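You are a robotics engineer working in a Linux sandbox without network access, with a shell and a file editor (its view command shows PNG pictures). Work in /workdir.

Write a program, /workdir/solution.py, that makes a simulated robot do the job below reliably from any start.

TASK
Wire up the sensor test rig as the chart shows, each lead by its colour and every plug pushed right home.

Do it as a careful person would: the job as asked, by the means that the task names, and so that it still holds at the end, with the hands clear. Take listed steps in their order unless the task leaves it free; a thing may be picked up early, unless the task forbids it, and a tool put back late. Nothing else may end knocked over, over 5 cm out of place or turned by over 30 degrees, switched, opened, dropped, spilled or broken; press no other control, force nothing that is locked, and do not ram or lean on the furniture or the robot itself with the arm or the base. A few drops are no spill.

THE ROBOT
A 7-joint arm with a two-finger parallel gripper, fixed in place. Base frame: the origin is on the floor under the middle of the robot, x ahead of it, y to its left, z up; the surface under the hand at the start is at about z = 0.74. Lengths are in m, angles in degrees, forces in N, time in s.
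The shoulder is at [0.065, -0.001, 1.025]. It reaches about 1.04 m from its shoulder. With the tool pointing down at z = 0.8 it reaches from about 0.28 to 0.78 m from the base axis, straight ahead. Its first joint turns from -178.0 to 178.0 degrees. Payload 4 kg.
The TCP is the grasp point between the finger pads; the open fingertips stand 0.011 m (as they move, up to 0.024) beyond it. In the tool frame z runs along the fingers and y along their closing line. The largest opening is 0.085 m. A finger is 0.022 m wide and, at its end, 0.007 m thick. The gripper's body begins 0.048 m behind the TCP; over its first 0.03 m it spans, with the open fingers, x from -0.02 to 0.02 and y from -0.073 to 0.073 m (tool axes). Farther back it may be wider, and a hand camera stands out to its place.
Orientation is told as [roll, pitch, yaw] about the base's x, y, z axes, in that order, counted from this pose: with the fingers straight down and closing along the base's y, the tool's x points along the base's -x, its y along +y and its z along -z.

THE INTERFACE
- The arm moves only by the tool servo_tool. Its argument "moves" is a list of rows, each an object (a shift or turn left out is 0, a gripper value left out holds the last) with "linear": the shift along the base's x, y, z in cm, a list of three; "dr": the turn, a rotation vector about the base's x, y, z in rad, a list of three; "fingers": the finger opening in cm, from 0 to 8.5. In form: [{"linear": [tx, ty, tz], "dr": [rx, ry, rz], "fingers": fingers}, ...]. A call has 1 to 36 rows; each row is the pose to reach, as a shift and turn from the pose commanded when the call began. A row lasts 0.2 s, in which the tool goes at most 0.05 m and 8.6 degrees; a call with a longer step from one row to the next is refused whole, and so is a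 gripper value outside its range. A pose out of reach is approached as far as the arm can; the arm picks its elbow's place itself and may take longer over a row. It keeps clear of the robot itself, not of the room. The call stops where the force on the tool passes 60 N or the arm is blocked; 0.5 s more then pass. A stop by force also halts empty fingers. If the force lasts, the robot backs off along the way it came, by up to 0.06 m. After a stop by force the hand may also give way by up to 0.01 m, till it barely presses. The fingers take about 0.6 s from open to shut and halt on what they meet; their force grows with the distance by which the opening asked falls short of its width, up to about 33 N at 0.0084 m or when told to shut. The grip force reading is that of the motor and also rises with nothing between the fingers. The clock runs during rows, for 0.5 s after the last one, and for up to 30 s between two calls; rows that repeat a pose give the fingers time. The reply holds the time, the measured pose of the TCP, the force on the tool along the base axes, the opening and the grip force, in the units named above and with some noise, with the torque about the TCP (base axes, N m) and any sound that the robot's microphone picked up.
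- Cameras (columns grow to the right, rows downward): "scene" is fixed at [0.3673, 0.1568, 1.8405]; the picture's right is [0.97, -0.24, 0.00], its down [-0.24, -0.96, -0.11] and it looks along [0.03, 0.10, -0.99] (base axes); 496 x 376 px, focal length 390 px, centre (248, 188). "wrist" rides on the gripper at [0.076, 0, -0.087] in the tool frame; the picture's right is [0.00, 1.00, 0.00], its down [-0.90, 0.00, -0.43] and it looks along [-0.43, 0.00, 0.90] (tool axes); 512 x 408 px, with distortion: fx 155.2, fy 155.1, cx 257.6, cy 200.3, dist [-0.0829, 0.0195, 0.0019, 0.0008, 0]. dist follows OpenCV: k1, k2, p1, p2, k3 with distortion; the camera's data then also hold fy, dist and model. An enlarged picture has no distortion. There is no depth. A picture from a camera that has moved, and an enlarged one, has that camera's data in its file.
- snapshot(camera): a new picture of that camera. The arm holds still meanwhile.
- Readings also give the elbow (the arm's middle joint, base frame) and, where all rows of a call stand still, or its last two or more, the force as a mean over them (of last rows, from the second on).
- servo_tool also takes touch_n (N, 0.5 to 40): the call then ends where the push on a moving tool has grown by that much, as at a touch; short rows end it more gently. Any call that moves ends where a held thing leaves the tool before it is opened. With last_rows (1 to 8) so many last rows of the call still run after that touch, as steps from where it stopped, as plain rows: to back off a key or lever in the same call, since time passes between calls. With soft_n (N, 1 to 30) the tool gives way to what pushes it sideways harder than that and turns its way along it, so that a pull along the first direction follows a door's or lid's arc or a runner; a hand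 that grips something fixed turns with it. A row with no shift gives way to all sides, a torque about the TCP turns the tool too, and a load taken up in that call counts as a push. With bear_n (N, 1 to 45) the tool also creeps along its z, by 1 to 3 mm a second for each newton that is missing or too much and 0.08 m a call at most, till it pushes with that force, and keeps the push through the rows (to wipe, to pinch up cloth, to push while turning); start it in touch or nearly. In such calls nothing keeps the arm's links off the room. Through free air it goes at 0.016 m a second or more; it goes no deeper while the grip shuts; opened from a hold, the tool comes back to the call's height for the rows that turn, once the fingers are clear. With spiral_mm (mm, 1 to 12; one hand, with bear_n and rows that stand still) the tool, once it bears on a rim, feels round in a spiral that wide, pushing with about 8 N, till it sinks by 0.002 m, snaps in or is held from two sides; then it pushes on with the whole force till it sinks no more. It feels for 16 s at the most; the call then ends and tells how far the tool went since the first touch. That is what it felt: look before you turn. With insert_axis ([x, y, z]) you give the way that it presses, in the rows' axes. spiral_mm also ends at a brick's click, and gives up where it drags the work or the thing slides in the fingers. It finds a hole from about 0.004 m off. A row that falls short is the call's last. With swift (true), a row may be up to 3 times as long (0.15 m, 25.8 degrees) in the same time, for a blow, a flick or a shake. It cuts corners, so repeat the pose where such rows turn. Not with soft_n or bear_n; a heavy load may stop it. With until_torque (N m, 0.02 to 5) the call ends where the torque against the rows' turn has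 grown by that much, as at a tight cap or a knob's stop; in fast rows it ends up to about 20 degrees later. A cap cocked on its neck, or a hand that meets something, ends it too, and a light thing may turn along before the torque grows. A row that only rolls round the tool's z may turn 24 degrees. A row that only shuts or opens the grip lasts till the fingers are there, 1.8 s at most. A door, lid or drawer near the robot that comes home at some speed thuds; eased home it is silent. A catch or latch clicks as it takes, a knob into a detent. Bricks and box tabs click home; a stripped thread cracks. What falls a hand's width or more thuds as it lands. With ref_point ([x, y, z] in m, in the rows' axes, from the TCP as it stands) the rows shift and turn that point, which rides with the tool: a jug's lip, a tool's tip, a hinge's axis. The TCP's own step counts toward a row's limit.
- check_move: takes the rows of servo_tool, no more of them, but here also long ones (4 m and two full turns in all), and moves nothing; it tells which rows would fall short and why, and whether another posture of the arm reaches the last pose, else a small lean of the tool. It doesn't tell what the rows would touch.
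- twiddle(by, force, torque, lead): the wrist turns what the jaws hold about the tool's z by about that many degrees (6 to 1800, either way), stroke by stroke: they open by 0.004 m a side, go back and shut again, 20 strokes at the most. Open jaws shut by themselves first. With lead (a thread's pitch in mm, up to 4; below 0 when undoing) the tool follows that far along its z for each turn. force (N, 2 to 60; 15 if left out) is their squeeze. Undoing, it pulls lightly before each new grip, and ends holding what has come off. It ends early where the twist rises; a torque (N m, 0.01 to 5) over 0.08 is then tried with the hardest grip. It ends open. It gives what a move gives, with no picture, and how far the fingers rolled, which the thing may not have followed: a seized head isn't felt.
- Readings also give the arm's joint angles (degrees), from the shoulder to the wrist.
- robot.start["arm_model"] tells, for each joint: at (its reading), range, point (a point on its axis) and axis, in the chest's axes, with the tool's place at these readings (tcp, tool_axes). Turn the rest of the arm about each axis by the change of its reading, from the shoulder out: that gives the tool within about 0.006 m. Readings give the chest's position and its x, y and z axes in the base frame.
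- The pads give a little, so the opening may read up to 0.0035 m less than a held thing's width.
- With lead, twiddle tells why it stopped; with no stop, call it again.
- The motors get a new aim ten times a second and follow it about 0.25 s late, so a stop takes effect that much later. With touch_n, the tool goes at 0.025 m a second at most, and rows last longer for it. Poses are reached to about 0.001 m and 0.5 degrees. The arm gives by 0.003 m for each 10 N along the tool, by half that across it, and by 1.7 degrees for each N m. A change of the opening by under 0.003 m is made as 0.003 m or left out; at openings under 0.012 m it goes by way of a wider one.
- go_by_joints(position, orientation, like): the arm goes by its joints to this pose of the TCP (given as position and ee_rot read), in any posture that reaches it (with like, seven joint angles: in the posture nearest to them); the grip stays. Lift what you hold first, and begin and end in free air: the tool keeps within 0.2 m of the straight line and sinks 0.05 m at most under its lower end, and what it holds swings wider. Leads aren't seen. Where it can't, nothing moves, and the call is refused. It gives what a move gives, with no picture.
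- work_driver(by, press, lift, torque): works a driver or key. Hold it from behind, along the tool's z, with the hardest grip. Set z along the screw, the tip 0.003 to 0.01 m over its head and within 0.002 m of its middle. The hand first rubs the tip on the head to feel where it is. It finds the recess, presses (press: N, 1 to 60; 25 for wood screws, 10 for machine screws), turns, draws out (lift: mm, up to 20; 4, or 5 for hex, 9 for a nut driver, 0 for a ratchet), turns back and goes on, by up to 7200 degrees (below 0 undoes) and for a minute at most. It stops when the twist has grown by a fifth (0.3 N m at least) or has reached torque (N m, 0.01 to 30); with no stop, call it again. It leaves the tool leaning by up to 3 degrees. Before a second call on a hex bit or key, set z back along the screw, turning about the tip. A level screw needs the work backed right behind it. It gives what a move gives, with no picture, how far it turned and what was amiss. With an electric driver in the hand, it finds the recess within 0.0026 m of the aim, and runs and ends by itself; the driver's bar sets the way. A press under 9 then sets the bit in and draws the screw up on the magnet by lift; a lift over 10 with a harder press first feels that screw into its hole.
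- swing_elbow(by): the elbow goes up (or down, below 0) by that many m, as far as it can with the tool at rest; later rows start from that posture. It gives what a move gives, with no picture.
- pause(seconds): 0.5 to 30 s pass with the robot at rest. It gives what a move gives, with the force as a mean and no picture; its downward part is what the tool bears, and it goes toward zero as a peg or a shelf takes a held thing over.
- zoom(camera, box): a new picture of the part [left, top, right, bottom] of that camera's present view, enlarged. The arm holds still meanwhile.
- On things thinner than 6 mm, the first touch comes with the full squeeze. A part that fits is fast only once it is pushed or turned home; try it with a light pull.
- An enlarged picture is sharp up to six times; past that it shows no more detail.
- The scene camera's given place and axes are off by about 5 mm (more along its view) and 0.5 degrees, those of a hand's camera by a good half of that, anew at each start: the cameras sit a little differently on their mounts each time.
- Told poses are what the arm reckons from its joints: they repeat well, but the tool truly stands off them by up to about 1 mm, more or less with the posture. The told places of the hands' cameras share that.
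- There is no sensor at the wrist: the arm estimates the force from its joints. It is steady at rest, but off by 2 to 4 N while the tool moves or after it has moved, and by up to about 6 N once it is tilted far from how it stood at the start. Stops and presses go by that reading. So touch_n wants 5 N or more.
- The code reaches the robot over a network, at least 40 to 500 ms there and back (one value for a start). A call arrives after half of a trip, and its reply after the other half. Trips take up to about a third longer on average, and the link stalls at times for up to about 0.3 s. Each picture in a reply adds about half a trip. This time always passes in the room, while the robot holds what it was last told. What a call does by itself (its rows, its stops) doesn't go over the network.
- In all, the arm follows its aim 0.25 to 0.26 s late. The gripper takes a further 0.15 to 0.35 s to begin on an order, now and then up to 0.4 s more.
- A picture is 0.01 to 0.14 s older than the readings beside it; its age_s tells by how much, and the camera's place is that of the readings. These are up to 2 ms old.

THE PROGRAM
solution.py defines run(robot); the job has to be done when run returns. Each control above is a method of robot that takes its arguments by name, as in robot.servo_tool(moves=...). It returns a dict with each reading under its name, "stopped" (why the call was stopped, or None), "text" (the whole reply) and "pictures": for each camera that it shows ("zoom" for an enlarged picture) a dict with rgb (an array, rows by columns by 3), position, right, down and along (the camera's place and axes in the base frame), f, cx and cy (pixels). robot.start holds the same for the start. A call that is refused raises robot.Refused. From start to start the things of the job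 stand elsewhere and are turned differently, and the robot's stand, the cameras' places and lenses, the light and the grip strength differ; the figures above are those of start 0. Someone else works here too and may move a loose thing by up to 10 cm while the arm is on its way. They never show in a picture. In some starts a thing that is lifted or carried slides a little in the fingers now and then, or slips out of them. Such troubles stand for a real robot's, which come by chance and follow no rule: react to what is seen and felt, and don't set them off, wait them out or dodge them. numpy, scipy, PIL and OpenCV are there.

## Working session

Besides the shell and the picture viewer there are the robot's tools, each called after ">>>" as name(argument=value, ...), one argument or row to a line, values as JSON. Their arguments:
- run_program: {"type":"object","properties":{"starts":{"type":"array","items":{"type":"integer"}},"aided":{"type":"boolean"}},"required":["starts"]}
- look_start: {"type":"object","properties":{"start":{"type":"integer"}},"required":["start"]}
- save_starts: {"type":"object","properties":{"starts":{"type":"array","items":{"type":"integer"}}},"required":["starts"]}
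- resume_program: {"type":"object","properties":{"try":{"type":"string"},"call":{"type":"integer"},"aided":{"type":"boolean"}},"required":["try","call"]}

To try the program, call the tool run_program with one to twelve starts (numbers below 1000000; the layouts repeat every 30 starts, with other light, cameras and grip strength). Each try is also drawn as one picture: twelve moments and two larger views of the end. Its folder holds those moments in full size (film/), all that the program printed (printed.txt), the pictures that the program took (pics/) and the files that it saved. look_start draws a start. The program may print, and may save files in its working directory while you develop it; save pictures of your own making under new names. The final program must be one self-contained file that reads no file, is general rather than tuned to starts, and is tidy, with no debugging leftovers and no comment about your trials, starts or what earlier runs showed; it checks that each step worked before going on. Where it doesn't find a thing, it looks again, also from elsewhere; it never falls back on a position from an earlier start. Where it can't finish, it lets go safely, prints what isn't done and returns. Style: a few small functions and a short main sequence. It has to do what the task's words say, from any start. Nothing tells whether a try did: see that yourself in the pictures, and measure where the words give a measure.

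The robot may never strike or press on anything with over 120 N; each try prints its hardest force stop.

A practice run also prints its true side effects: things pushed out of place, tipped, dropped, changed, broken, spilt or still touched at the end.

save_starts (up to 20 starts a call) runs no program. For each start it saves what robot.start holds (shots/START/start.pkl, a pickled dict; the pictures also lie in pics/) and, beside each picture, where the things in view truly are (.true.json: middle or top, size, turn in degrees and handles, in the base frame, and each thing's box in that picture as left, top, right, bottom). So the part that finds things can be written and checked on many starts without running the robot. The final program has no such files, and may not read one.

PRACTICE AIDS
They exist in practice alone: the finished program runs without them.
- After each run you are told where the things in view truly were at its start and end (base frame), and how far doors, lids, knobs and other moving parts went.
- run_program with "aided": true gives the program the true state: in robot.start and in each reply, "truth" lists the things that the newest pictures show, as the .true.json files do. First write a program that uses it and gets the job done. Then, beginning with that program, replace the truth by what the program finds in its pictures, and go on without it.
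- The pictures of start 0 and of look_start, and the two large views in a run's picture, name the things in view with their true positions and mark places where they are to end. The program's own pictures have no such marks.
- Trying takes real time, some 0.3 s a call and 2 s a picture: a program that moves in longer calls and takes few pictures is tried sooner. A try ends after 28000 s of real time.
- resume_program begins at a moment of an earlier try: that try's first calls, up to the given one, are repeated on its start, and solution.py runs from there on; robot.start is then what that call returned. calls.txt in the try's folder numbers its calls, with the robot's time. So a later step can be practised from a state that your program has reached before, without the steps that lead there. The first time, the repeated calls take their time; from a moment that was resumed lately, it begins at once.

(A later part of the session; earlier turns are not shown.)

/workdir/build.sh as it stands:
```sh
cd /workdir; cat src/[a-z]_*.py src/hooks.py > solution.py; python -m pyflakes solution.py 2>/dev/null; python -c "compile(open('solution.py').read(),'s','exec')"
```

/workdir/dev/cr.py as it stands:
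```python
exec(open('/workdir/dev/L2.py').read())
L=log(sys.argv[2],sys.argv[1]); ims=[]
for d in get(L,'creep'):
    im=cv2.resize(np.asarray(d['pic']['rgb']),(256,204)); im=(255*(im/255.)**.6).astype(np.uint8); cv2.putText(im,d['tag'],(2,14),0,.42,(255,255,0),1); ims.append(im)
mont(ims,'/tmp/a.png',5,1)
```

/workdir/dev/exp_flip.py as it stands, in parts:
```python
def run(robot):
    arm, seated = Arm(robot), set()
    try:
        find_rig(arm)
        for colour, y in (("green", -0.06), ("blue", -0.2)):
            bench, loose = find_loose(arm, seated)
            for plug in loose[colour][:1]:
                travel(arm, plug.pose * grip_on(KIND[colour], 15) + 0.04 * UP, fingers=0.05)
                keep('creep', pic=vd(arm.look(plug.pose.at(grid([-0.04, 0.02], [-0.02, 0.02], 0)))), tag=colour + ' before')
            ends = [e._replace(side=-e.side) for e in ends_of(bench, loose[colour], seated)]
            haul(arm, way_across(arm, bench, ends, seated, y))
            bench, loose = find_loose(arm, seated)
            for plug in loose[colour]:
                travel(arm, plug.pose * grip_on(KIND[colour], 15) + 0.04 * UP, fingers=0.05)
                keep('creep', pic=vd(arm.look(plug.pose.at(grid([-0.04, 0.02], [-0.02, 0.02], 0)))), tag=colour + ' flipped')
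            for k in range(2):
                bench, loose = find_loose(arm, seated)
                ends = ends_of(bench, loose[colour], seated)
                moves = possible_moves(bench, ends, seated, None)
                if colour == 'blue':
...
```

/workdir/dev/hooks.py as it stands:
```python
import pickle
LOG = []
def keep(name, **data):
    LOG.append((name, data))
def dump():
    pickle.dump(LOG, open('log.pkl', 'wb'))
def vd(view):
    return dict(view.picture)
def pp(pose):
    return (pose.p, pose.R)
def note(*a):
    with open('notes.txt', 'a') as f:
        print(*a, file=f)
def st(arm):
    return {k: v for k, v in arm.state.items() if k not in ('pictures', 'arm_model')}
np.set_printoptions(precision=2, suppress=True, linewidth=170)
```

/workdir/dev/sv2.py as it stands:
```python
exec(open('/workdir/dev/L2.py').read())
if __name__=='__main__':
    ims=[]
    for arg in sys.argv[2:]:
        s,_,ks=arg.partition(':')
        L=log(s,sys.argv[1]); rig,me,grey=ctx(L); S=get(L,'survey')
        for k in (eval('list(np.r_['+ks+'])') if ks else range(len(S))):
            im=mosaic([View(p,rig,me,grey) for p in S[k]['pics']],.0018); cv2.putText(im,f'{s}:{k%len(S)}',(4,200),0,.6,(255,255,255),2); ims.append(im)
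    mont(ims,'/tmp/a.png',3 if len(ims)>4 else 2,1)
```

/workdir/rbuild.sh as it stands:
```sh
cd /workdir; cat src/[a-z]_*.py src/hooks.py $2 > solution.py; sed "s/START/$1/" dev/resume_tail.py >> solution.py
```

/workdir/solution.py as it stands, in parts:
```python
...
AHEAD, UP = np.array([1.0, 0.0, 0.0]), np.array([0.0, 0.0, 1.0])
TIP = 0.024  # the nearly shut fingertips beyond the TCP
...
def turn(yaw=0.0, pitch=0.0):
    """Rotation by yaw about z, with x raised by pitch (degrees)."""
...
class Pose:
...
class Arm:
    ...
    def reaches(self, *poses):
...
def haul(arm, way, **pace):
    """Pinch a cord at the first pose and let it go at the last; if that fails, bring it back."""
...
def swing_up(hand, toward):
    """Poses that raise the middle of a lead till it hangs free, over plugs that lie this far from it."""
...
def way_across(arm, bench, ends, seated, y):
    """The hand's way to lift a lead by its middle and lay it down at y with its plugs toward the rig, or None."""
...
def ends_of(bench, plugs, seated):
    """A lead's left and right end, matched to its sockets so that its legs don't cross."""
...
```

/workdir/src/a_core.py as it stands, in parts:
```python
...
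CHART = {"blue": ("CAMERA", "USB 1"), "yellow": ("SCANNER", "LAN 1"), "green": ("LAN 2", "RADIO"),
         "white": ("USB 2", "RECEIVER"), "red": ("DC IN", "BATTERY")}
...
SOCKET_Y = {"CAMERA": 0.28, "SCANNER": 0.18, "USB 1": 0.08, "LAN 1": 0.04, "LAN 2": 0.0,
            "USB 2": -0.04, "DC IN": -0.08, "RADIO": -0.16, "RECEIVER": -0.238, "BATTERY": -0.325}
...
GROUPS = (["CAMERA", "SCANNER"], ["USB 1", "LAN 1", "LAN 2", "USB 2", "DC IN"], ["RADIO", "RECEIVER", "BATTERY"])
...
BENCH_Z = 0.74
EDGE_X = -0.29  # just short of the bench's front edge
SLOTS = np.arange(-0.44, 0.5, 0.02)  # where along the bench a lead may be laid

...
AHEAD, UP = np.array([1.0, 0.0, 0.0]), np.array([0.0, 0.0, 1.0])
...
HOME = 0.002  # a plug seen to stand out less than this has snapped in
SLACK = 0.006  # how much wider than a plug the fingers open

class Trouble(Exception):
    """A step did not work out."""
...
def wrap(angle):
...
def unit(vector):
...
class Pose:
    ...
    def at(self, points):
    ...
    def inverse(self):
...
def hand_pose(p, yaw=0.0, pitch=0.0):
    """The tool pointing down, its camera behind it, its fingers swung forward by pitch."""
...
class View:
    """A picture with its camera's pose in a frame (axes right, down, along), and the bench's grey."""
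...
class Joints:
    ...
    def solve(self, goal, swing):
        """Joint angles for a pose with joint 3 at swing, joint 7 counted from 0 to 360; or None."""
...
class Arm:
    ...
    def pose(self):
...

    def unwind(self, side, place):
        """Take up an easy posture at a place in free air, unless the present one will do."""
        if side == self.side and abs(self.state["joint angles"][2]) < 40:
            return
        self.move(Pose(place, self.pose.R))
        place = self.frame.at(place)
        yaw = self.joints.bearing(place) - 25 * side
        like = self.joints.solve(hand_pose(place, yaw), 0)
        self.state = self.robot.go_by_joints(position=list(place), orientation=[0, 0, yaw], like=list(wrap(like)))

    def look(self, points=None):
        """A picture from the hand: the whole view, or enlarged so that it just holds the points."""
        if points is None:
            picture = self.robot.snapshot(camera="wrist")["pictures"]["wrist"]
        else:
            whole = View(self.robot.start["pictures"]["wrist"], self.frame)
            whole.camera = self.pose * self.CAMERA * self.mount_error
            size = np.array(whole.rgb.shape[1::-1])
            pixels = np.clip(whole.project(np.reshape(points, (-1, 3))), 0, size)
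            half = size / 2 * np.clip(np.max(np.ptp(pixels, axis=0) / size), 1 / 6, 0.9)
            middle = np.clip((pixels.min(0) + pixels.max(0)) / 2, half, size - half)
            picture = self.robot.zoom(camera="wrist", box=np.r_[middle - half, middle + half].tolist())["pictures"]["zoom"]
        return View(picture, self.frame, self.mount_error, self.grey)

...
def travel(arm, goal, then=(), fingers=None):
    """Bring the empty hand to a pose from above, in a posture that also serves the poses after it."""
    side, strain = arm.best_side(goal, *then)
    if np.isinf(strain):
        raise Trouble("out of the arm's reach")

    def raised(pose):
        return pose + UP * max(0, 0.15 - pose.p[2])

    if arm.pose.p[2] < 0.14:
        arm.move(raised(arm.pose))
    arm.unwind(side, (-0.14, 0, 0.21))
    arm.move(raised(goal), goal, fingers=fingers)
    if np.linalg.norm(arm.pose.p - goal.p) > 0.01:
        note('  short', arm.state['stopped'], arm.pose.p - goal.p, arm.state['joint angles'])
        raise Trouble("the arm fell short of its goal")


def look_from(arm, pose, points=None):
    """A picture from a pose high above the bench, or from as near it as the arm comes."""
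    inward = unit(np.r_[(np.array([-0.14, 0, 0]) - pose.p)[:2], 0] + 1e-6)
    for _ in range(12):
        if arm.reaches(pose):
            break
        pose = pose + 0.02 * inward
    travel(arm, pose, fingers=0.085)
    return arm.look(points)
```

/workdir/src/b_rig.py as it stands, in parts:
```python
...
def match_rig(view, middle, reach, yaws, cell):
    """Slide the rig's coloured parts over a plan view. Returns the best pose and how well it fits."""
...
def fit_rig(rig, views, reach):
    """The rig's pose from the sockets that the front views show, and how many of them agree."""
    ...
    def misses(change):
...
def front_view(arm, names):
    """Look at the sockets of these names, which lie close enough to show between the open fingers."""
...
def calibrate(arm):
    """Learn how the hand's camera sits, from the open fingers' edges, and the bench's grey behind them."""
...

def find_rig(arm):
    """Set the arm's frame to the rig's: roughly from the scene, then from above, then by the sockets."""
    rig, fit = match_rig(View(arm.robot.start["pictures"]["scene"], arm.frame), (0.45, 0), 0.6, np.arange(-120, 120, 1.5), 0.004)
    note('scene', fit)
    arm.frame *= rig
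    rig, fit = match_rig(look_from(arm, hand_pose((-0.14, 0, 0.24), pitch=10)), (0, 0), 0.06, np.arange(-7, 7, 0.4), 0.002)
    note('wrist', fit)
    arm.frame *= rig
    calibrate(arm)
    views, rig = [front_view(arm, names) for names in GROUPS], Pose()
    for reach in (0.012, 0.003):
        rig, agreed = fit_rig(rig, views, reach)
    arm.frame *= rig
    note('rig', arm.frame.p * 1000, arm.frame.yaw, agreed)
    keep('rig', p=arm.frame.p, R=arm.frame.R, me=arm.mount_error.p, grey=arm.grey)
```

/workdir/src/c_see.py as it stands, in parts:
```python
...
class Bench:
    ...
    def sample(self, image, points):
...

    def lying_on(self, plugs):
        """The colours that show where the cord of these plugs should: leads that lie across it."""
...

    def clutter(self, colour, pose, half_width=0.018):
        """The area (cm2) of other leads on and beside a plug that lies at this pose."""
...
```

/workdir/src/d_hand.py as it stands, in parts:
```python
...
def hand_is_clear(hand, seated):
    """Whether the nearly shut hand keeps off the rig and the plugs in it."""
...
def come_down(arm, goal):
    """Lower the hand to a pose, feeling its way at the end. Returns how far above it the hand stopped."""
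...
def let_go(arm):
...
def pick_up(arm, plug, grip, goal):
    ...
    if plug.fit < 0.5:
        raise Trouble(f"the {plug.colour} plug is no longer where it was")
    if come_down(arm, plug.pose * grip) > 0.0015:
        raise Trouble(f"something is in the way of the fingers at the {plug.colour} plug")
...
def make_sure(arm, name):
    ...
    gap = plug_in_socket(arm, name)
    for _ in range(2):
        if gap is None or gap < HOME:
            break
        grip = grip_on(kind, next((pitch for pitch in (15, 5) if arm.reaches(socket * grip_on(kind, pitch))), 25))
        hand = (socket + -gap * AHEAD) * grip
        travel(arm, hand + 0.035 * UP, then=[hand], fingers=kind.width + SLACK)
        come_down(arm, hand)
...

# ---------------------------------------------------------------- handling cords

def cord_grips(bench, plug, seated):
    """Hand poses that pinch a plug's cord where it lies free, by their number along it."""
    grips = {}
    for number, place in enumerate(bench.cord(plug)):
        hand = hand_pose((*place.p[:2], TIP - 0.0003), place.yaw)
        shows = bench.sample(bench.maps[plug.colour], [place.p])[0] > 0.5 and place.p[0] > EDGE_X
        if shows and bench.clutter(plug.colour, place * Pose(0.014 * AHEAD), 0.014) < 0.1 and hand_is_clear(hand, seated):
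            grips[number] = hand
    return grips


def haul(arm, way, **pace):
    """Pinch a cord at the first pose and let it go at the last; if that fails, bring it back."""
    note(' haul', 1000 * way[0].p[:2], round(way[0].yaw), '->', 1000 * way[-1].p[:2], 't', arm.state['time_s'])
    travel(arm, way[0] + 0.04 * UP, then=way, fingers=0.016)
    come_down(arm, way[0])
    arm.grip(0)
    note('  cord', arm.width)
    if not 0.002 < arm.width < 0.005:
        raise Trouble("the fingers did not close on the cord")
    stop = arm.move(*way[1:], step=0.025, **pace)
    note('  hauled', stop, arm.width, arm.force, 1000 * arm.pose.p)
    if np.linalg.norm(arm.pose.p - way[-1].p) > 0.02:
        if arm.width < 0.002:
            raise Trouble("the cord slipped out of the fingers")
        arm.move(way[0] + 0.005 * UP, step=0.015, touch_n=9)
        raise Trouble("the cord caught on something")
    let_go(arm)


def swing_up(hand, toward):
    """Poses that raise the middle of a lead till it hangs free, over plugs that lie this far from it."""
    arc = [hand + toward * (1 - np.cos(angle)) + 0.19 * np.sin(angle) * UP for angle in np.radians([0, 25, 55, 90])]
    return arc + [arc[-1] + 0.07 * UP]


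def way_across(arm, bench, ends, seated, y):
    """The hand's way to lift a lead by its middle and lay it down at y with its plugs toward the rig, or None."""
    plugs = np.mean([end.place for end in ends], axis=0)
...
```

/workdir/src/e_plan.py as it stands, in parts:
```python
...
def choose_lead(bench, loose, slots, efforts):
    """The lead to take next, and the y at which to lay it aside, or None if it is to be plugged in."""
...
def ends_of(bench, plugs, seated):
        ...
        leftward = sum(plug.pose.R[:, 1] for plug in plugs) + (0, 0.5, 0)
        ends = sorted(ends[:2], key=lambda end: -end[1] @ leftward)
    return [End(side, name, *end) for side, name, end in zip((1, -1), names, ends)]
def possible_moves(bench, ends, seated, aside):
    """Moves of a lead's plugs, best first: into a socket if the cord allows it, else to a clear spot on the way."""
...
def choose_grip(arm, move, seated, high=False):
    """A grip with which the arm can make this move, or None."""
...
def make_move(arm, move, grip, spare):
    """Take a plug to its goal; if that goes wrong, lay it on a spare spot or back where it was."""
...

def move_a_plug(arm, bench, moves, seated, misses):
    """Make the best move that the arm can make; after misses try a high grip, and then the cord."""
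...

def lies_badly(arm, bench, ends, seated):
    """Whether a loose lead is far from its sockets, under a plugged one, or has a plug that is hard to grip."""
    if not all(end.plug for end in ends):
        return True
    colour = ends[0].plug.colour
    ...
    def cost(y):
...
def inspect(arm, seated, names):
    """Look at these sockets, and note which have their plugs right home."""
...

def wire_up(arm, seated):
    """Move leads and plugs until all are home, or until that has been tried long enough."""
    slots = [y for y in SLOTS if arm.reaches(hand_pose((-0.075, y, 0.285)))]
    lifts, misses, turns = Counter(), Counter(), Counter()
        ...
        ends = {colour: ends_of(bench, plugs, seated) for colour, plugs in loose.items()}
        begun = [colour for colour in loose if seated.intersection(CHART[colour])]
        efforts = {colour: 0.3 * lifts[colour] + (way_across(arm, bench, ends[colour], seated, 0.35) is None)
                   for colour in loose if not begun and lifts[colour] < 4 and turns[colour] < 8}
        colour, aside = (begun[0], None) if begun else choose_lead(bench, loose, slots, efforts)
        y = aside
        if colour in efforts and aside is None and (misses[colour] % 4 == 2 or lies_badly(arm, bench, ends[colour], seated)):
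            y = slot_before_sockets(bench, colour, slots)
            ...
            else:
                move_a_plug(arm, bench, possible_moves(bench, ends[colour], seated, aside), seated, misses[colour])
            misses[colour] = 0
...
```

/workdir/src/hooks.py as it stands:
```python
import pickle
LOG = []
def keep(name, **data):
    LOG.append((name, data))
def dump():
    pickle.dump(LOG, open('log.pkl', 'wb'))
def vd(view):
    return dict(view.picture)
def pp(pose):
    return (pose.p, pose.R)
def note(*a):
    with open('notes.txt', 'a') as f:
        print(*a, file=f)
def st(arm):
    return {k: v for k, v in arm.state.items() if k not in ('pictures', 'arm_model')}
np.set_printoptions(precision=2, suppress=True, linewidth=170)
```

View /tmp/a.png

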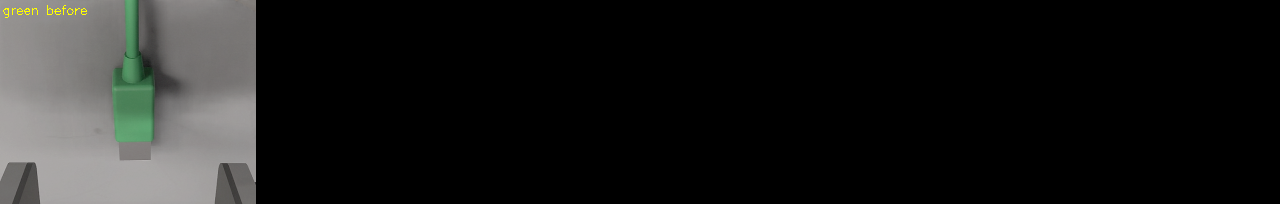

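```bash
cd /workdir && python - <<'EOF'
s=open('dev/exp_flip.py').read()
s=s.replace('''            ends = [e._replace(side=-e.side) for e in ends_of(bench, loose[colour], seated)]
            haul(arm, way_across(arm, bench, ends, seated, y))
''','''            way = way_across(arm, bench, ends_of(bench, loose[colour], seated), seated, y)
            ways = []
            for q in (90, -90):
                toward = -turn(q) @ (0.19 * AHEAD)
                end = Pose(np.array([-0.12, y, TIP + .004]) - toward, turn(q) @ way[-1].R)
                ways.append(way[:5] + swing_up(end, toward)[::-1])
            haul(arm, next(w for w in ways if arm.reaches(*w, w[4].toward(w[5], .5))))
''').replace('("green", -0.06), ("blue", -0.2)','("green", -0.08), ("blue", -0.15)')
open('dev/exp_flip.py','w').write(s)
EOF
cat src/[a-z]_*.py src/hooks.py dev/exp_flip.py > solution.py
```

```text
(no output)
```

>>> run_program(
  starts=[4],
  aided=true,
)

```text
start 4: the program ran to its end; ended at 599 s after 172 calls; force stops 0; side effects: none; picture: runs/020_start4/film.png
truly, at the start (base frame, m): blue lead middle [0.606, 0.066, 0.744]; blue plug middle [0.597, 0.189, 0.744], turned -20.0 degrees; blue plug middle [0.694, 0.153, 0.744], turned -20.0 degrees; yellow lead middle [0.321, 0.426, 0.743]; yellow plug middle [0.384, 0.523, 0.746], turned -48.0 degrees; yellow plug middle [0.453, 0.446, 0.746], turned -48.0 degrees; green lead middle [0.473, 0.192, 0.743]; green plug middle [0.514, 0.311, 0.746], turned -43.0 degrees; green plug middle [0.59, 0.24, 0.746], turned -43.0 degrees; white lead middle [0.317, 0.317, 0.743]; white plug middle [0.412, 0.398, 0.744], turned -74.0 degrees; white plug middle [0.44, 0.298, 0.744], turned -74.0 degrees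; red lead middle [0.606, -0.035, 0.742]; red plug middle [0.607, 0.09, 0.745], turned -25.0 degrees; red plug middle [0.701, 0.045, 0.745], turned -26.0 degrees
truly, at the end (base frame, m): blue lead middle [0.726, 0.07, 0.745]; blue plug middle [0.683, 0.185, 0.744], turned -129.0 degrees; blue plug middle [0.623, 0.122, 0.744], turned -152.0 degrees; yellow lead middle [0.321, 0.426, 0.743]; yellow plug middle [0.384, 0.523, 0.746], turned -48.0 degrees; yellow plug middle [0.453, 0.446, 0.746], turned -48.0 degrees; green lead middle [0.567, 0.226, 0.755]; green plug middle [0.633, 0.293, 0.746], turned 178.0 degrees; green plug middle [0.6, 0.353, 0.782], turned 135.0 degrees; white lead middle [0.317, 0.317, 0.743]; white plug middle [0.412, 0.398, 0.744], turned -74.0 degrees; white plug middle [0.44, 0.298, 0.744], turned -74.0 degrees; red lead middle [0.605, -0.036, 0.742]; red plug middle [0.606, 0.088, 0.745], turned -25.0 degrees; red plug middle [0.701, 0.045, 0.745], turned -25.0 degrees; wiring chart middle [0.832, 0.492, 0.873], turned -31.0 degrees
```

```bash
cd /workdir && grep -E "move|haul|TROUBLE|push|seat|grip|inhand|loose" runs/020_start4/notes.txt | sed 's/stopped in row[^;]*;[^[]*got//' | cut -c1-170; python dev/cr.py 020 4; cp /tmp/a.png /tmp/b.png; python dev/sv2.py 020 4
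```

```text
loose [] b0.97(-72,-201,25) b0.93(-117,-107,25) y0.96(-33,272,-5) y0.94(-37,169,-5) g0.96(-87,-72,-0) g0.94(-91,31,-0) w0.94(-101,158,-30) w0.92(-150,65,-30) r0.98(-179,-
 haul [-286.21  -21.56] 84 -> [-120. -270.] t 125.3
  hauled None 0.0028 [ 0.28 -1.41  0.2 ] [-120.59 -270.11   27.77]
loose [] b0.97(-72,-201,25) b0.93(-117,-107,25) y0.94(-32,271,-5) y0.94(-37,169,-5) g0.97(-63,-80,90) g0.93(-152,-84,65) w0.94(-101,158,-30) w0.91(-150,65,-30) r0.96(-145
loose [] b0.97(-72,-201,25) b0.93(-117,-107,25) y0.96(-33,272,-5) y0.94(-37,169,-5) g0.98(-62,-80,90) g0.94(-152,-84,65) w0.94(-101,158,-30) w0.91(-150,65,-30) r0.96(-145
 move green [-151.55  -84.31] 65 -> LAN 2 cost -9.9 pitch 15 t 244.4
TROUBLE something is in the way of the fingers at the green plug
loose [] b0.97(-72,-201,25) b0.91(-113,-109,25) y0.95(-33,272,-5) y0.94(-37,170,-5) g0.96(-63,-80,90) g0.92(-152,-85,65) w0.95(-100,158,-30) w0.91(-149,65,-30) r0.96(-145
 move green [-151.55  -85.31] 65 -> LAN 2 cost -9.9 pitch 15 t 307.9
  grip 0.014 [0.07 1.06 4.  ]
  inhand 0.82 [ 1.81 -0.   -0.85] 1.0 hole [0.   0.48 0.36]
  push  snap 0.8 [-1.2   0.35 -0.3 ]
  seat LAN 2 0.8 [ 0.78 -0.02  0.  ]
loose [] b0.85(-89,-176,35) b0.84(-113,-108,25) y0.96(-33,272,-5) y0.94(-37,169,-5) g0.97(-60,-80,90) w0.94(-101,158,-30) w0.91(-150,65,-30) r0.99(-179,-185,20) r0.96(-14
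 haul [-275.17 -237.32] -58 -> [-120. -340.] t 418.8
  hauled None 0.0028 [0.42 0.   0.5 ] [-119.7  -341.1    27.67]
loose [] b0.96(-72,-163,95) b0.91(-155,-167,75) y0.95(-33,271,-5) y0.94(-37,169,-5) g0.97(-20,-59,40) w0.94(-101,158,-30) w0.91(-150,65,-30) r0.99(-179,-185,20) r0.89(-14
loose [] b0.95(-72,-163,95) b0.93(-154,-165,75) y0.95(-33,272,-5) y0.94(-37,169,-5) g0.97(-20,-59,40) w0.94(-101,158,-30) w0.92(-150,65,-30) r0.99(-179,-185,20) r0.89(-14
 move blue [-154.38 -165.48] 75 -> USB 2 cost 0.0 pitch 15 t 566.1
TROUBLE something is in the way of the fingers at the blue plug
```

View /tmp/b.png

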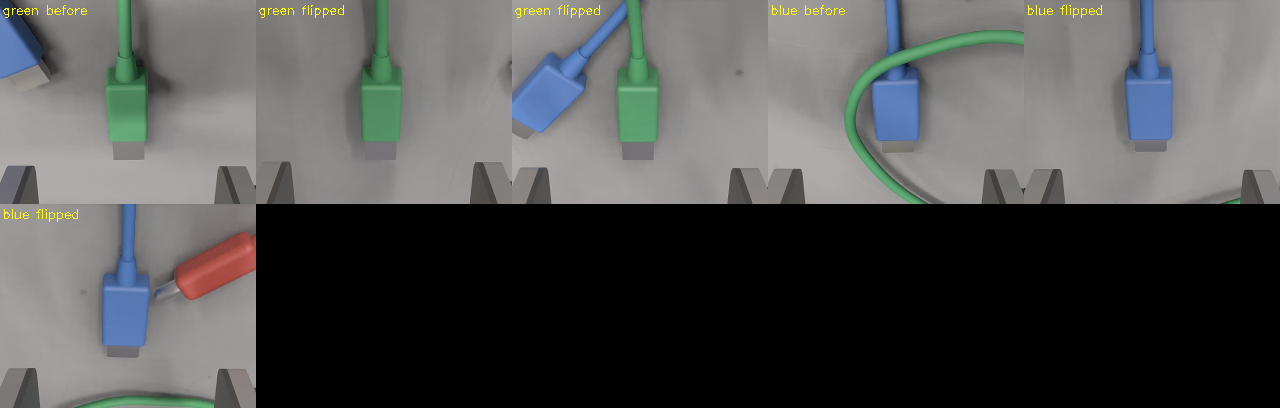

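View /tmp/a.png

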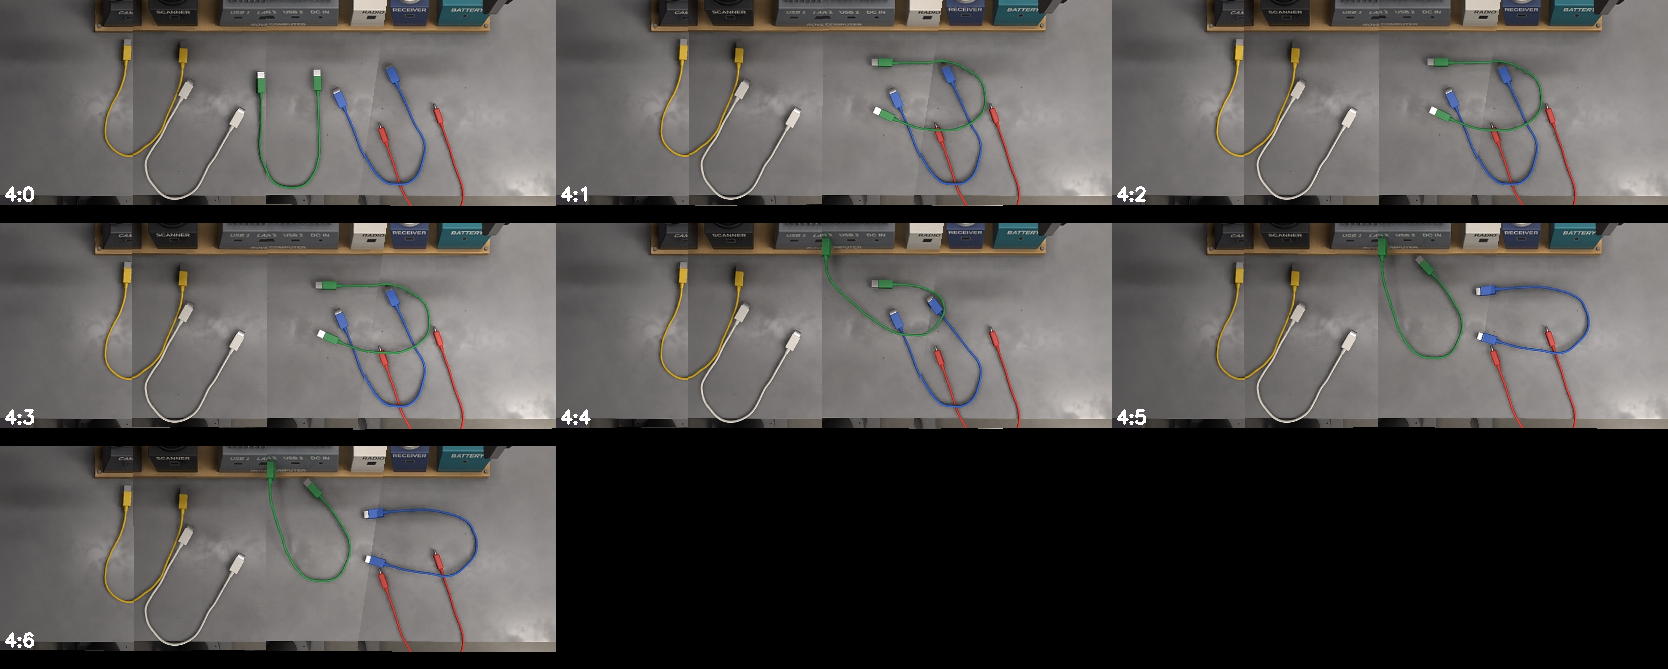

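```bash
cd /workdir && grep -B2 "in the way" runs/020_start4/notes.txt | cut -c1-250; grep -h -A1 "hover" runs/014_*/notes.txt runs/020*/notes.txt | grep down | sed 's/stopped in row[^;]*;[^[]*got/S/; s/[][]/ /g' | awk '{print $2,$5,$8}' | sort -k2,2n | tail -22 | tr '\n' ';'
```

```text
  hover 0.88 [  0.3  48.6 -17.7  83.6  -2.5  51.4 -80.6]
  down None [0.15 0.4  1.54] [-0.92  1.34  2.5 ]
TROUBLE something is in the way of the fingers at the green plug
--
  hover 0.88 [ -3.9  55.7 -17.6  67.    0.6  64.6 -67.6]
  down None [2.3  0.65 5.74] [1.48 1.91 8.1 ]
TROUBLE something is in the way of the fingers at the blue plug
None 0.46 0.7;None 0.46 1.;None 0.51 1.;None 0.53 1.;None 0.56 0.6;None 0.59 0.2;None 0.6 1.1;None 0.61 2.4;None 0.62 3.3;None 0.63 -0.2;None 0.7 2.1;None 0.71 0.8;None 0.71 2.;None 0.76 2.2;None 0.8 3.3;None 0.81 1.;None 0.83 0.8;None 1.14 4.3;None 1.33 -0.1;None 1.54 2.5;None 4.36 8.3;None 5.74 8.1;
```

```bash
cd /workdir && python - <<'EOF'
s=open('src/d_hand.py').read()
s=s.replace("if come_down(arm, plug.pose * grip) > 0.0015:","if come_down(arm, plug.pose * grip) > 0.0025:")
s=s[:s.index('# ---------------------------------------------------------------- handling cords')]
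s+='''# ---------------------------------------------------------------- handling cords

def faces_away(plug):
    return abs(plug.pose.yaw) > 100


def pinches(place, seated):
    """The hand's poses, either way round, for pinching what lies on the bench at this pose."""
    hands = [hand_pose((*place.p[:2], TIP - 0.0003), place.yaw + flip) for flip in (0, 180)]
    return [hand for hand in hands if hand_is_clear(hand, seated)]


def haul(arm, way, thickness=CORD, **guard):
    """Pinch a lead at the first pose and let it go at the last; if it doesn't get there, bring it back."""
    note(' haul', 1000 * way[0].p[:2], round(way[0].yaw), '->', 1000 * way[-1].p[:2], round(way[-1].yaw), 't', arm.state['time_s'])
    travel(arm, way[0] + 0.04 * UP, then=way, fingers=thickness + 0.012)
    come_down(arm, way[0])
    arm.grip(0)
    note('  cord', arm.width)
    if not 0.002 < arm.width < thickness + 0.001:
        raise Trouble("the fingers did not close on the lead")
    stop = arm.move(*way[1:], step=0.025, **guard)
    note('  hauled', stop, arm.width, arm.force, 1000 * arm.pose.p)
    if np.linalg.norm(arm.pose.p - way[-1].p) > 0.02:
        if arm.width < 0.002:
            raise Trouble("the lead slipped out of the fingers")
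        arm.move(way[1], way[0] + 0.005 * UP, step=0.015, touch_n=9)
        raise Trouble("the lead could not be taken all the way")
    let_go(arm)


def swing_up(hand, toward):
    """Poses that raise the middle of a lead till it hangs free, over plugs that lie this far from it."""
    arc = [hand + toward * (1 - np.cos(angle)) + 0.19 * np.sin(angle) * UP for angle in np.radians([0, 25, 55, 90])]
    return arc + [arc[-1] + 0.07 * UP]


def way_across(arm, bench, ends, seated, y):
    """The hand's way to lift a lead by its middle and lay it down at y with its plugs toward the rig, or None."""
    plugs = np.mean([end.place for end in ends], axis=0)
    options = [(abs(number - 32), place, end.side) for end in ends if end.plug
               for number, place in bench.free_cord(end.plug) if number > 27]
    for _, place, side in sorted(options, key=lambda option: option[0])[::2]:
        for forward, x, start in product((0.85, 0.4), (-0.265, -0.235), pinches(place, seated)):
            end = Pose((x, y, place.p[2] + 0.004), turn(90 * side)) * place.inverse() * start
            way = swing_up(start, forward * (plugs - place.p) * (1, 1, 0)) + swing_up(end, 0.19 * AHEAD)[::-1]
            if arm.reaches(way[0], way[-1], way[4], way[5], way[4].toward(way[5], 0.5)):
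                return way
    return None


def tug(arm, bench, end, partner, seated, by_cord):
    """Draw a plug that can't be gripped neatly out onto the open bench; one that faces away is turned outward."""
    plug, (x, y, z) = end.plug, end.place
    goals = [plug.pose + (-0.07 if x > -0.15 else 0.06, np.clip(-0.2 * y, -0.05, 0.05), 0)]
    if faces_away(plug):
        spread = [Pose((back, y + end.side * out, z), turn(90 * end.side)) for out in (0.13, 0.07, 0) for back in (-0.2, -0.15)]
        goals = [goal for goal in spread if np.linalg.norm(goal.p - partner.place) < 0.33] + goals
    body = [(plug.pose * Pose(-0.014 * AHEAD), 0.02)]
    cord = [(place, CORD) for number, place in bench.free_cord(plug) if number > 3]
    for (place, thickness), goal in product(cord + body if by_cord else body + cord, goals):
        for start in pinches(place, seated):
            finish = goal * plug.pose.inverse() * start + 0.003 * UP
            if hand_is_clear(finish, seated) and arm.reaches(start, finish, start.toward(finish, 0.5)):
                note(' tug', plug.colour, 1000 * plug.pose.p[:2], thickness)
                return haul(arm, [start, start + 0.025 * UP, finish + 0.025 * UP, finish], thickness, touch_n=9)
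    raise Trouble(f"the {plug.colour} lead can't be reached")


'''
open('src/d_hand.py','w').write(s)

s=open('src/a_core.py').read()
s=s.replace('''SLACK = 0.006''','''CORD = 0.004  # a cord's thickness
SLACK = 0.006''')
open('src/a_core.py','w').write(s)

s=open('src/c_see.py').read()
s=s.replace('''    def lying_on(self, plugs):''','''    def free_cord(self, plug):
        """The places on a plug's cord that lie on the bench with no other lead close by, with their numbers."""
        return [(number, place) for number, place in enumerate(self.cord(plug))
                if self.sample(self.maps[plug.colour], [place.p])[0] > 0.5 and place.p[0] > EDGE_X
                and self.clutter(plug.colour, place * Pose(0.014 * AHEAD), 0.014) < 0.1]

    def lying_on(self, plugs):''')
open('src/c_see.py','w').write(s)

s=open('src/e_plan.py').read()
s=s.replace('''        ends = sorted(ends[:2], key=lambda end: -end[1] @ leftward)''','''        ends = sorted(ends[:2], key=lambda end: end[1] @ leftward, reverse=bool(leftward[1] > 0))''')
old=s[s.index('def move_a_plug'):s.index('def lies_badly')]
new='''def move_a_plug(arm, bench, ends, seated, aside, misses):
    """Make the best move that the arm can make; after misses try a high grip, and then a tug."""
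    moves = possible_moves(bench, ends, seated, aside)
    end, partner = min(permutations(ends), key=lambda pair: (
        not (pair[0].plug and faces_away(pair[0].plug)), pair[0].plug is not moves[0].plug))
    plug = end.plug
    moves = [move for move in moves if move.plug is plug][:30]
    covered = bench.clutter(plug.colour, plug.pose, 0.003) > 0.15
    high = bench.clutter(plug.colour, plug.pose) > 0.15 or misses % 5 == 2
    for move in () if covered or faces_away(plug) or misses % 5 > 2 else moves:
        grip = None if high and move.socket else choose_grip(arm, move, seated, high)
        if grip is not None:
            make_move(arm, move, grip, [other.goal for other in moves if not other.socket and hand_is_clear(other.goal * grip, seated)])
            inspect(arm, seated, [move.socket] if move.socket else [])
            return
    tug(arm, bench, end, partner, seated, by_cord=covered != (misses % 2 == 1))


'''
s=s.replace(old,new)
s=s.replace('''    if not all(end.plug for end in ends):
        return True''','''    if not all(end.plug and not faces_away(end.plug) for end in ends):
        return True''')
old=s[s.index('        begun = [colour'):s.index('        y = aside')]
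new='''        begun = [colour for colour in loose if seated.intersection(CHART[colour])]
        urgent = begun + [colour for colour in loose if any(map(faces_away, loose[colour]))]
        efforts = {colour: 0.3 * lifts[colour] + (way_across(arm, bench, ends[colour], seated, 0.35) is None)
                   for colour in loose if not begun and lifts[colour] < 5 and turns[colour] < 10}
        colour, aside = (urgent[0], None) if urgent else choose_lead(bench, loose, slots, efforts)
'''
s=s.replace(old,new)
s=s.replace("misses[colour] % 4 == 2","misses[colour] % 5 == 2")
s=s.replace("move_a_plug(arm, bench, possible_moves(bench, ends[colour], seated, aside), seated, misses[colour])","move_a_plug(arm, bench, ends[colour], seated, aside, misses[colour])")
s=s.replace('''        wire_up(arm, seated)
        inspect(arm, seated, SOCKET_Y)
''','''        for _ in range(2):
            wire_up(arm, seated)
            inspect(arm, seated, SOCKET_Y)
            if len(seated) == len(SOCKET_Y):
                break
''')
open('src/e_plan.py','w').write(s)

s=open('src/b_rig.py').read()
s=s[:s.index('def find_rig(arm):')]+'''def close_in(arm, scene):
    """Set the arm's frame to the rig's: roughly from the scene, then from above, then by the sockets."""
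    rig, fit = match_rig(View(scene, arm.frame), (0.45, 0), 0.6, np.arange(-120, 120, 1.5), 0.004)
    note('scene', fit)
    if fit < 8:
        return False
    arm.frame *= rig
    above = look_from(arm, hand_pose((-0.14, 0, 0.24), pitch=10))
    rig, fit = match_rig(above, (0, 0), 0.06, np.arange(-7, 7, 0.4), 0.002)
    note('wrist', fit)
    if fit < 9:
        return False
    arm.frame *= rig
    calibrate(arm)
    views, rig = [front_view(arm, names) for names in GROUPS], Pose()
    for reach in (0.012, 0.003):
        rig, agreed = fit_rig(rig, views, reach)
    arm.frame *= rig
    note('rig', arm.frame.p * 1000, arm.frame.yaw, agreed)
    keep('rig', p=arm.frame.p, R=arm.frame.R, me=arm.mount_error.p, grey=arm.grey)
    return agreed >= 6


def find_rig(arm):
    """Find the rig; if that fails, swing the arm out of the scene camera's way and look again."""
    for bearing in (None, 80, -80, 0):
        if bearing is not None:
            arm.move(Pose((*arm.pose.p[:2], 0.34), arm.pose.R))
            arm.frame = Pose((0, 0, BENCH_Z))
            arm.go(turn(bearing) @ (0.35, 0, 0.34), arm.side)
        if close_in(arm, arm.robot.snapshot(camera="scene")["pictures"]["scene"]):
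            return
    raise Trouble("the rig can't be found")


'''
open('src/b_rig.py','w').write(s)

s=open('src/a_core.py').read()
old=s[s.index('    def unwind'):s.index('    def look(self')]
new='''    def go(self, place, side):
        """Go by the joints to a place in free air, into an easy posture on this side of joint 7's stop."""
        place = self.frame.at(place)
        yaw = self.joints.bearing(place) - 25 * side
        like = self.joints.solve(hand_pose(place, yaw), 0)
        self.state = self.robot.go_by_joints(position=list(place), orientation=[0, 0, yaw], like=list(wrap(like)))

'''
s=s.replace(old,new)
s=s.replace('''    arm.unwind(side, (-0.14, 0, 0.21))
''','''    if side != arm.side or abs(arm.state["joint angles"][2]) > 40:
        arm.move(Pose(REST, arm.pose.R))
        arm.go(REST, side)
''')
s=s.replace('''SLOTS = np''','''REST = np.array([-0.14, 0, 0.21])  # free air before the rig, where the arm changes its posture
SLOTS = np''')
s=s.replace("inward = unit(np.r_[(np.array([-0.14, 0, 0]) - pose.p)[:2], 0] + 1e-6)","inward = unit((REST - pose.p) * (1, 1, 0) + 1e-6)")
open('src/a_core.py','w').write(s)
EOF
cat > dev/show.sh <<'EOF'
# compact story of a run
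grep -E "^LEAD|^ move|^ haul|TROUBLE|^ tug|STOP|short|hauled stop" /workdir/runs/$1/notes.txt | sed 's/; the commanded pose is now the measured one//; s/\.[0-9]* */ /g; s/cost.*pitch/p/' | cut -c1-110 | awk '/^LEAD/{printf "\n"} {printf "%s |", $0}' | uniq -c | tail -${2:-60}
EOF
sh build.sh; sh rbuild.sh 0
```

```text
(no output)
```

>>> resume_program(
  try="017_start0",
  call=372,
  aided=true,
)

```text
start 0: the program ran to its end; ended at 14118 s after 4229 calls; force stops 0; side effects: none; picture: runs/021_start0/film.png
truly, at the start (base frame, m): blue lead middle [0.509, 0.111, 0.743]; blue plug middle [0.502, 0.235, 0.744], turned -21.0 degrees; blue plug middle [0.598, 0.197, 0.744], turned -21.0 degrees; yellow lead middle [0.141, 0.551, 0.743]; yellow plug middle [0.222, 0.648, 0.746], turned -64.0 degrees; yellow plug middle [0.267, 0.554, 0.746], turned -64.0 degrees; green lead middle [0.37, 0.298, 0.743]; green plug middle [0.434, 0.414, 0.746], turned -60.0 degrees; green plug middle [0.486, 0.324, 0.746], turned -60.0 degrees; white lead middle [0.207, 0.362, 0.743]; white plug middle [0.292, 0.452, 0.744], turned -68.0 degrees; white plug middle [0.331, 0.356, 0.744], turned -68.0 degrees; red lead middle [0.694, 0.014, 0.743]; red plug middle [0.691, 0.138, 0.745], turned -23.0 degrees; red plug middle [0.786, 0.098, 0.745], turned -23.0 degrees
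truly, at the end (base frame, m): blue lead middle [0.198, 0.436, 0.744]; blue plug middle [0.276, 0.539, 0.744], turned -49.0 degrees; blue plug middle [0.287, 0.48, 0.744], turned -40.0 degrees; yellow lead middle [0.271, 0.357, 0.745]; yellow plug middle [0.365, 0.392, 0.746], turned 146.0 degrees; yellow plug middle [0.335, 0.484, 0.746], turned 133.0 degrees; green lead middle [0.473, 0.17, 0.746]; green plug middle [0.514, 0.264, 0.746], turned -60.0 degrees; green plug middle [0.569, 0.251, 0.746], turned -45.0 degrees; white lead middle [0.485, 0.177, 0.743]; white plug middle [0.504, 0.312, 0.744], turned -42.0 degrees; white plug middle [0.629, 0.187, 0.744], turned -60.0 degrees; red lead middle [0.58, 0.059, 0.743]; red plug middle [0.629, 0.15, 0.745], turned -51.0 degrees; red plug middle [0.68, 0.135, 0.745], turned -44.0 degrees; parcel tape roll middle [0.99, -0.099, 0.764], turned 135.0 degrees
Not plugged in: CAMERA, SCANNER, USB 1, LAN 1, LAN 2, USB 2, DC IN, RADIO, RECEIVER, BATTERY
```

```bash
cd /workdir && sh dev/show.sh 021_start0; python dev/sv2.py 021 0:0:12
```

```text
      1 LEAD blue False 0  | haul [-282 183 ] 80 -> [-265 260 ] 90 t 10283  |
      1 LEAD blue False None | move blue [-77 291 ] -10 -> CAMERA p 15 t 10352  | TROUBLE something is in the way of the fingers at the blue plug |
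      1 LEAD blue False None | move blue [-78 291 ] -10 -> CAMERA p 15 t 10413  | TROUBLE something is in the way of the fingers at the blue plug |
      1 LEAD blue False None | move blue [-77 291 ] -10 -> [-45 280 ] p 0 t 10473  |
      1 LEAD blue False None | move blue [-45 281 ] 0 -> CAMERA p 15 t 10544  | TROUBLE something is in the way of the fingers at the blue plug |
      1 LEAD blue False None | move blue [-45 281 ] 0 -> CAMERA p 15 t 10605  | TROUBLE something is in the way of the fingers at the blue plug |
      1 LEAD blue False None | move blue [-45 281 ] 0 -> [-45 260 ] p 0 t 10666  |
      1 LEAD blue False None | move blue [-45 259 ] -5 -> CAMERA p 15 t 10738  | TROUBLE something is in the way of the fingers at the blue plug |
      1 LEAD blue False None | move blue [-45 259 ] -5 -> CAMERA p 15 t 10799  | TROUBLE something is in the way of the fingers at the blue plug |
      1 LEAD green True 0  | haul [-283 -9 ] 77 -> [-265 60 ] 90 t 10859  |
      1 LEAD white False None | move white [-45 -37 ] 5 -> USB 2 p 15 t 10926  | TROUBLE something is in the way of the fingers at the white plug |
      1 LEAD white False None | move white [-45 -38 ] 5 -> USB 2 p 15 t 10968  | TROUBLE something is in the way of the fingers at the white plug |
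      1 LEAD white False -0  | haul [-249 -91 ] 65 -> [-265 -200 ] 90 t 11029  |
      1 LEAD white False None | move white [ -62 -254 ] -5 -> RECEIVER p 15 t 11099  | TROUBLE something is in the way of the fingers at the white plug |
      1 LEAD white False None | move white [ -62 -254 ] -5 -> RECEIVER p 15 t 11158  | TROUBLE something is in the way of the fingers at the white plug |
      1 LEAD white False -0  | haul [-269 -199 ] 85 -> [-265 -200 ] 90 t 11220  |
      1 LEAD white False None | move white [ -99 -223 ] 15 -> RECEIVER p 15 t 11290  | TROUBLE something is in the way of the fingers at the white plug |
      1 LEAD white False None | move white [ -99 -223 ] 15 -> RECEIVER p 15 t 11352  | TROUBLE something is in the way of the fingers at the white plug |
      1 LEAD white False -0  | haul [-288 -232 ] -51 -> [-265 -200 ] -90 t 11412  |
      1 LEAD white False None | move white [ -59 -156 ] -5 -> USB 2 p 15 t 11480  | TROUBLE something is in the way of the fingers at the white plug |
      1 LEAD white False None | move white [ -59 -156 ] -5 -> USB 2 p 15 t 11540  | TROUBLE something is in the way of the fingers at the white plug |
      1 LEAD white False None | move white [ -58 -157 ] -5 -> [-45 -40 ] p 0 t 11601  |
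      1 LEAD white False None | move white [ -95 -239 ] -10 -> RECEIVER p 15 t 11677  | TROUBLE something is in the way of the fingers at the white plug |
      1 LEAD white False None | move white [ -94 -239 ] -10 -> RECEIVER p 15 t 11738  | TROUBLE something is in the way of the fingers at the white plug |
      1 LEAD white False None | move white [ -95 -239 ] -10 -> [ -45 -240 ] p 0 t 11800  |
      1 LEAD white False None | move white [-45 -37 ] 10 -> USB 2 p 15 t 11869  | TROUBLE something is in the way of the fingers at the white plug |
      1 LEAD white False None | move white [-44 -37 ] 10 -> USB 2 p 15 t 11930  | TROUBLE something is in the way of the fingers at the white plug |
      1 LEAD white False None | move white [-44 -37 ] 10 -> [-45 -60 ] p 0 t 11992  |
      1 LEAD green False None | move green [-66 24 ] -10 -> RADIO p 15 t 12064  | TROUBLE something is in the way of the fingers at the green plug |
      1 LEAD green False None | move green [-67 24 ] -10 -> RADIO p 15 t 12106  | TROUBLE something is in the way of the fingers at the green plug |
      1 LEAD green False -0  | haul [-265 61 ] 89 -> [-265 -140 ] 90 t 12166  |
      1 LEAD green False None | move green [ -66 -189 ] -15 -> RADIO p 15 t 12220  | TROUBLE something is in the way of the fingers at the green plug |
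      1 LEAD green False None | move green [ -66 -189 ] -15 -> RADIO p 15 t 12280  | TROUBLE something is in the way of the fingers at the green plug |
      1 LEAD green False -0  | haul [-265 -139 ] 86 -> [-265 -140 ] 90 t 12340  |
      1 LEAD green False None | move green [ -67 -179 ] -10 -> RADIO p 15 t 12411  | TROUBLE something is in the way of the fingers at the green plug |
      1 LEAD green False None | move green [ -67 -179 ] -10 -> RADIO p 15 t 12471  | TROUBLE something is in the way of the fingers at the green plug |
      1 LEAD green False None | move green [ -66 -179 ] -10 -> [ -45 -150 ] p 0 t 12531  |
      1 LEAD green False None | move green [ -44 -150 ] 0 -> RADIO p 15 t 12601  | TROUBLE something is in the way of the fingers at the green plug |
      1 LEAD green False None | move green [ -44 -150 ] 0 -> RADIO p 15 t 12661  | TROUBLE something is in the way of the fingers at the green plug |
      1 LEAD green False None | move green [ -44 -150 ] 0 -> [ -45 -170 ] p 0 t 12722  |
      1 LEAD green False None | move green [ -46 -170 ] 0 -> RADIO p 15 t 12792  | TROUBLE something is in the way of the fingers at the green plug |
      1 LEAD green False None | move green [ -45 -170 ] 0 -> RADIO p 15 t 12852  | TROUBLE something is in the way of the fingers at the green plug |
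      1 LEAD green False None | move green [ -46 -169 ] 0 -> [ -45 -150 ] p 0 t 12913  |
      1 LEAD red False None | move red [ -65 -383 ] -10 -> BATTERY p 15 t 12984  | TROUBLE something is in the way of the fingers at the red plug |
      1 LEAD red False None | move red [ -64 -384 ] -10 -> BATTERY p 15 t 13046  | TROUBLE something is in the way of the fingers at the red plug |
      1 LEAD red False -0  | haul [-271 -321 ] 102 -> [-265 -300 ] 90 t 13106  |
      1 LEAD red False None | move red [ -61 -327 ] 5 -> BATTERY p 15 t 13177  | TROUBLE something is in the way of the fingers at the red plug |
      1 LEAD red False None | move red [ -61 -327 ] 5 -> BATTERY p 15 t 13237  | TROUBLE something is in the way of the fingers at the red plug |
      1 LEAD red False -0  | haul [-264 -300 ] 88 -> [-265 -300 ] 90 t 13297  |
      1 LEAD red False None | move red [ -61 -336 ] 0 -> BATTERY p 15 t 13368  | TROUBLE something is in the way of the fingers at the red plug |
      1 LEAD red False None | move red [ -61 -337 ] 0 -> BATTERY p 15 t 13428  | TROUBLE something is in the way of the fingers at the red plug |
      1 LEAD red False -0  | haul [-265 -298 ] 88 -> [-265 -300 ] 90 t 13490  |
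      1 LEAD red False None | move red [ -61 -338 ] 0 -> BATTERY p 15 t 13561  | TROUBLE something is in the way of the fingers at the red plug |
      1 LEAD red False None | move red [ -61 -338 ] 0 -> BATTERY p 15 t 13622  | TROUBLE something is in the way of the fingers at the red plug |
      1 LEAD red False None | move red [ -61 -338 ] 0 -> [ -45 -330 ] p 0 t 13682  |
      1 LEAD red False None | move red [ -44 -329 ] 0 -> BATTERY p 15 t 13751  | TROUBLE something is in the way of the fingers at the red plug |
      1 LEAD red False None | move red [ -44 -329 ] 0 -> BATTERY p 15 t 13811  | TROUBLE something is in the way of the fingers at the red plug |
      1 LEAD red False None | move red [ -44 -329 ] 0 -> [ -45 -310 ] p 0 t 13872  |
      1 LEAD red False None | move red [ -44 -310 ] 0 -> BATTERY p 15 t 13943  | TROUBLE something is in the way of the fingers at the red plug |
      1 LEAD red False None | move red [ -44 -310 ] 0 -> BATTERY p 15 t 14006  | TROUBLE something is in the way of the fingers at the red plug |
```

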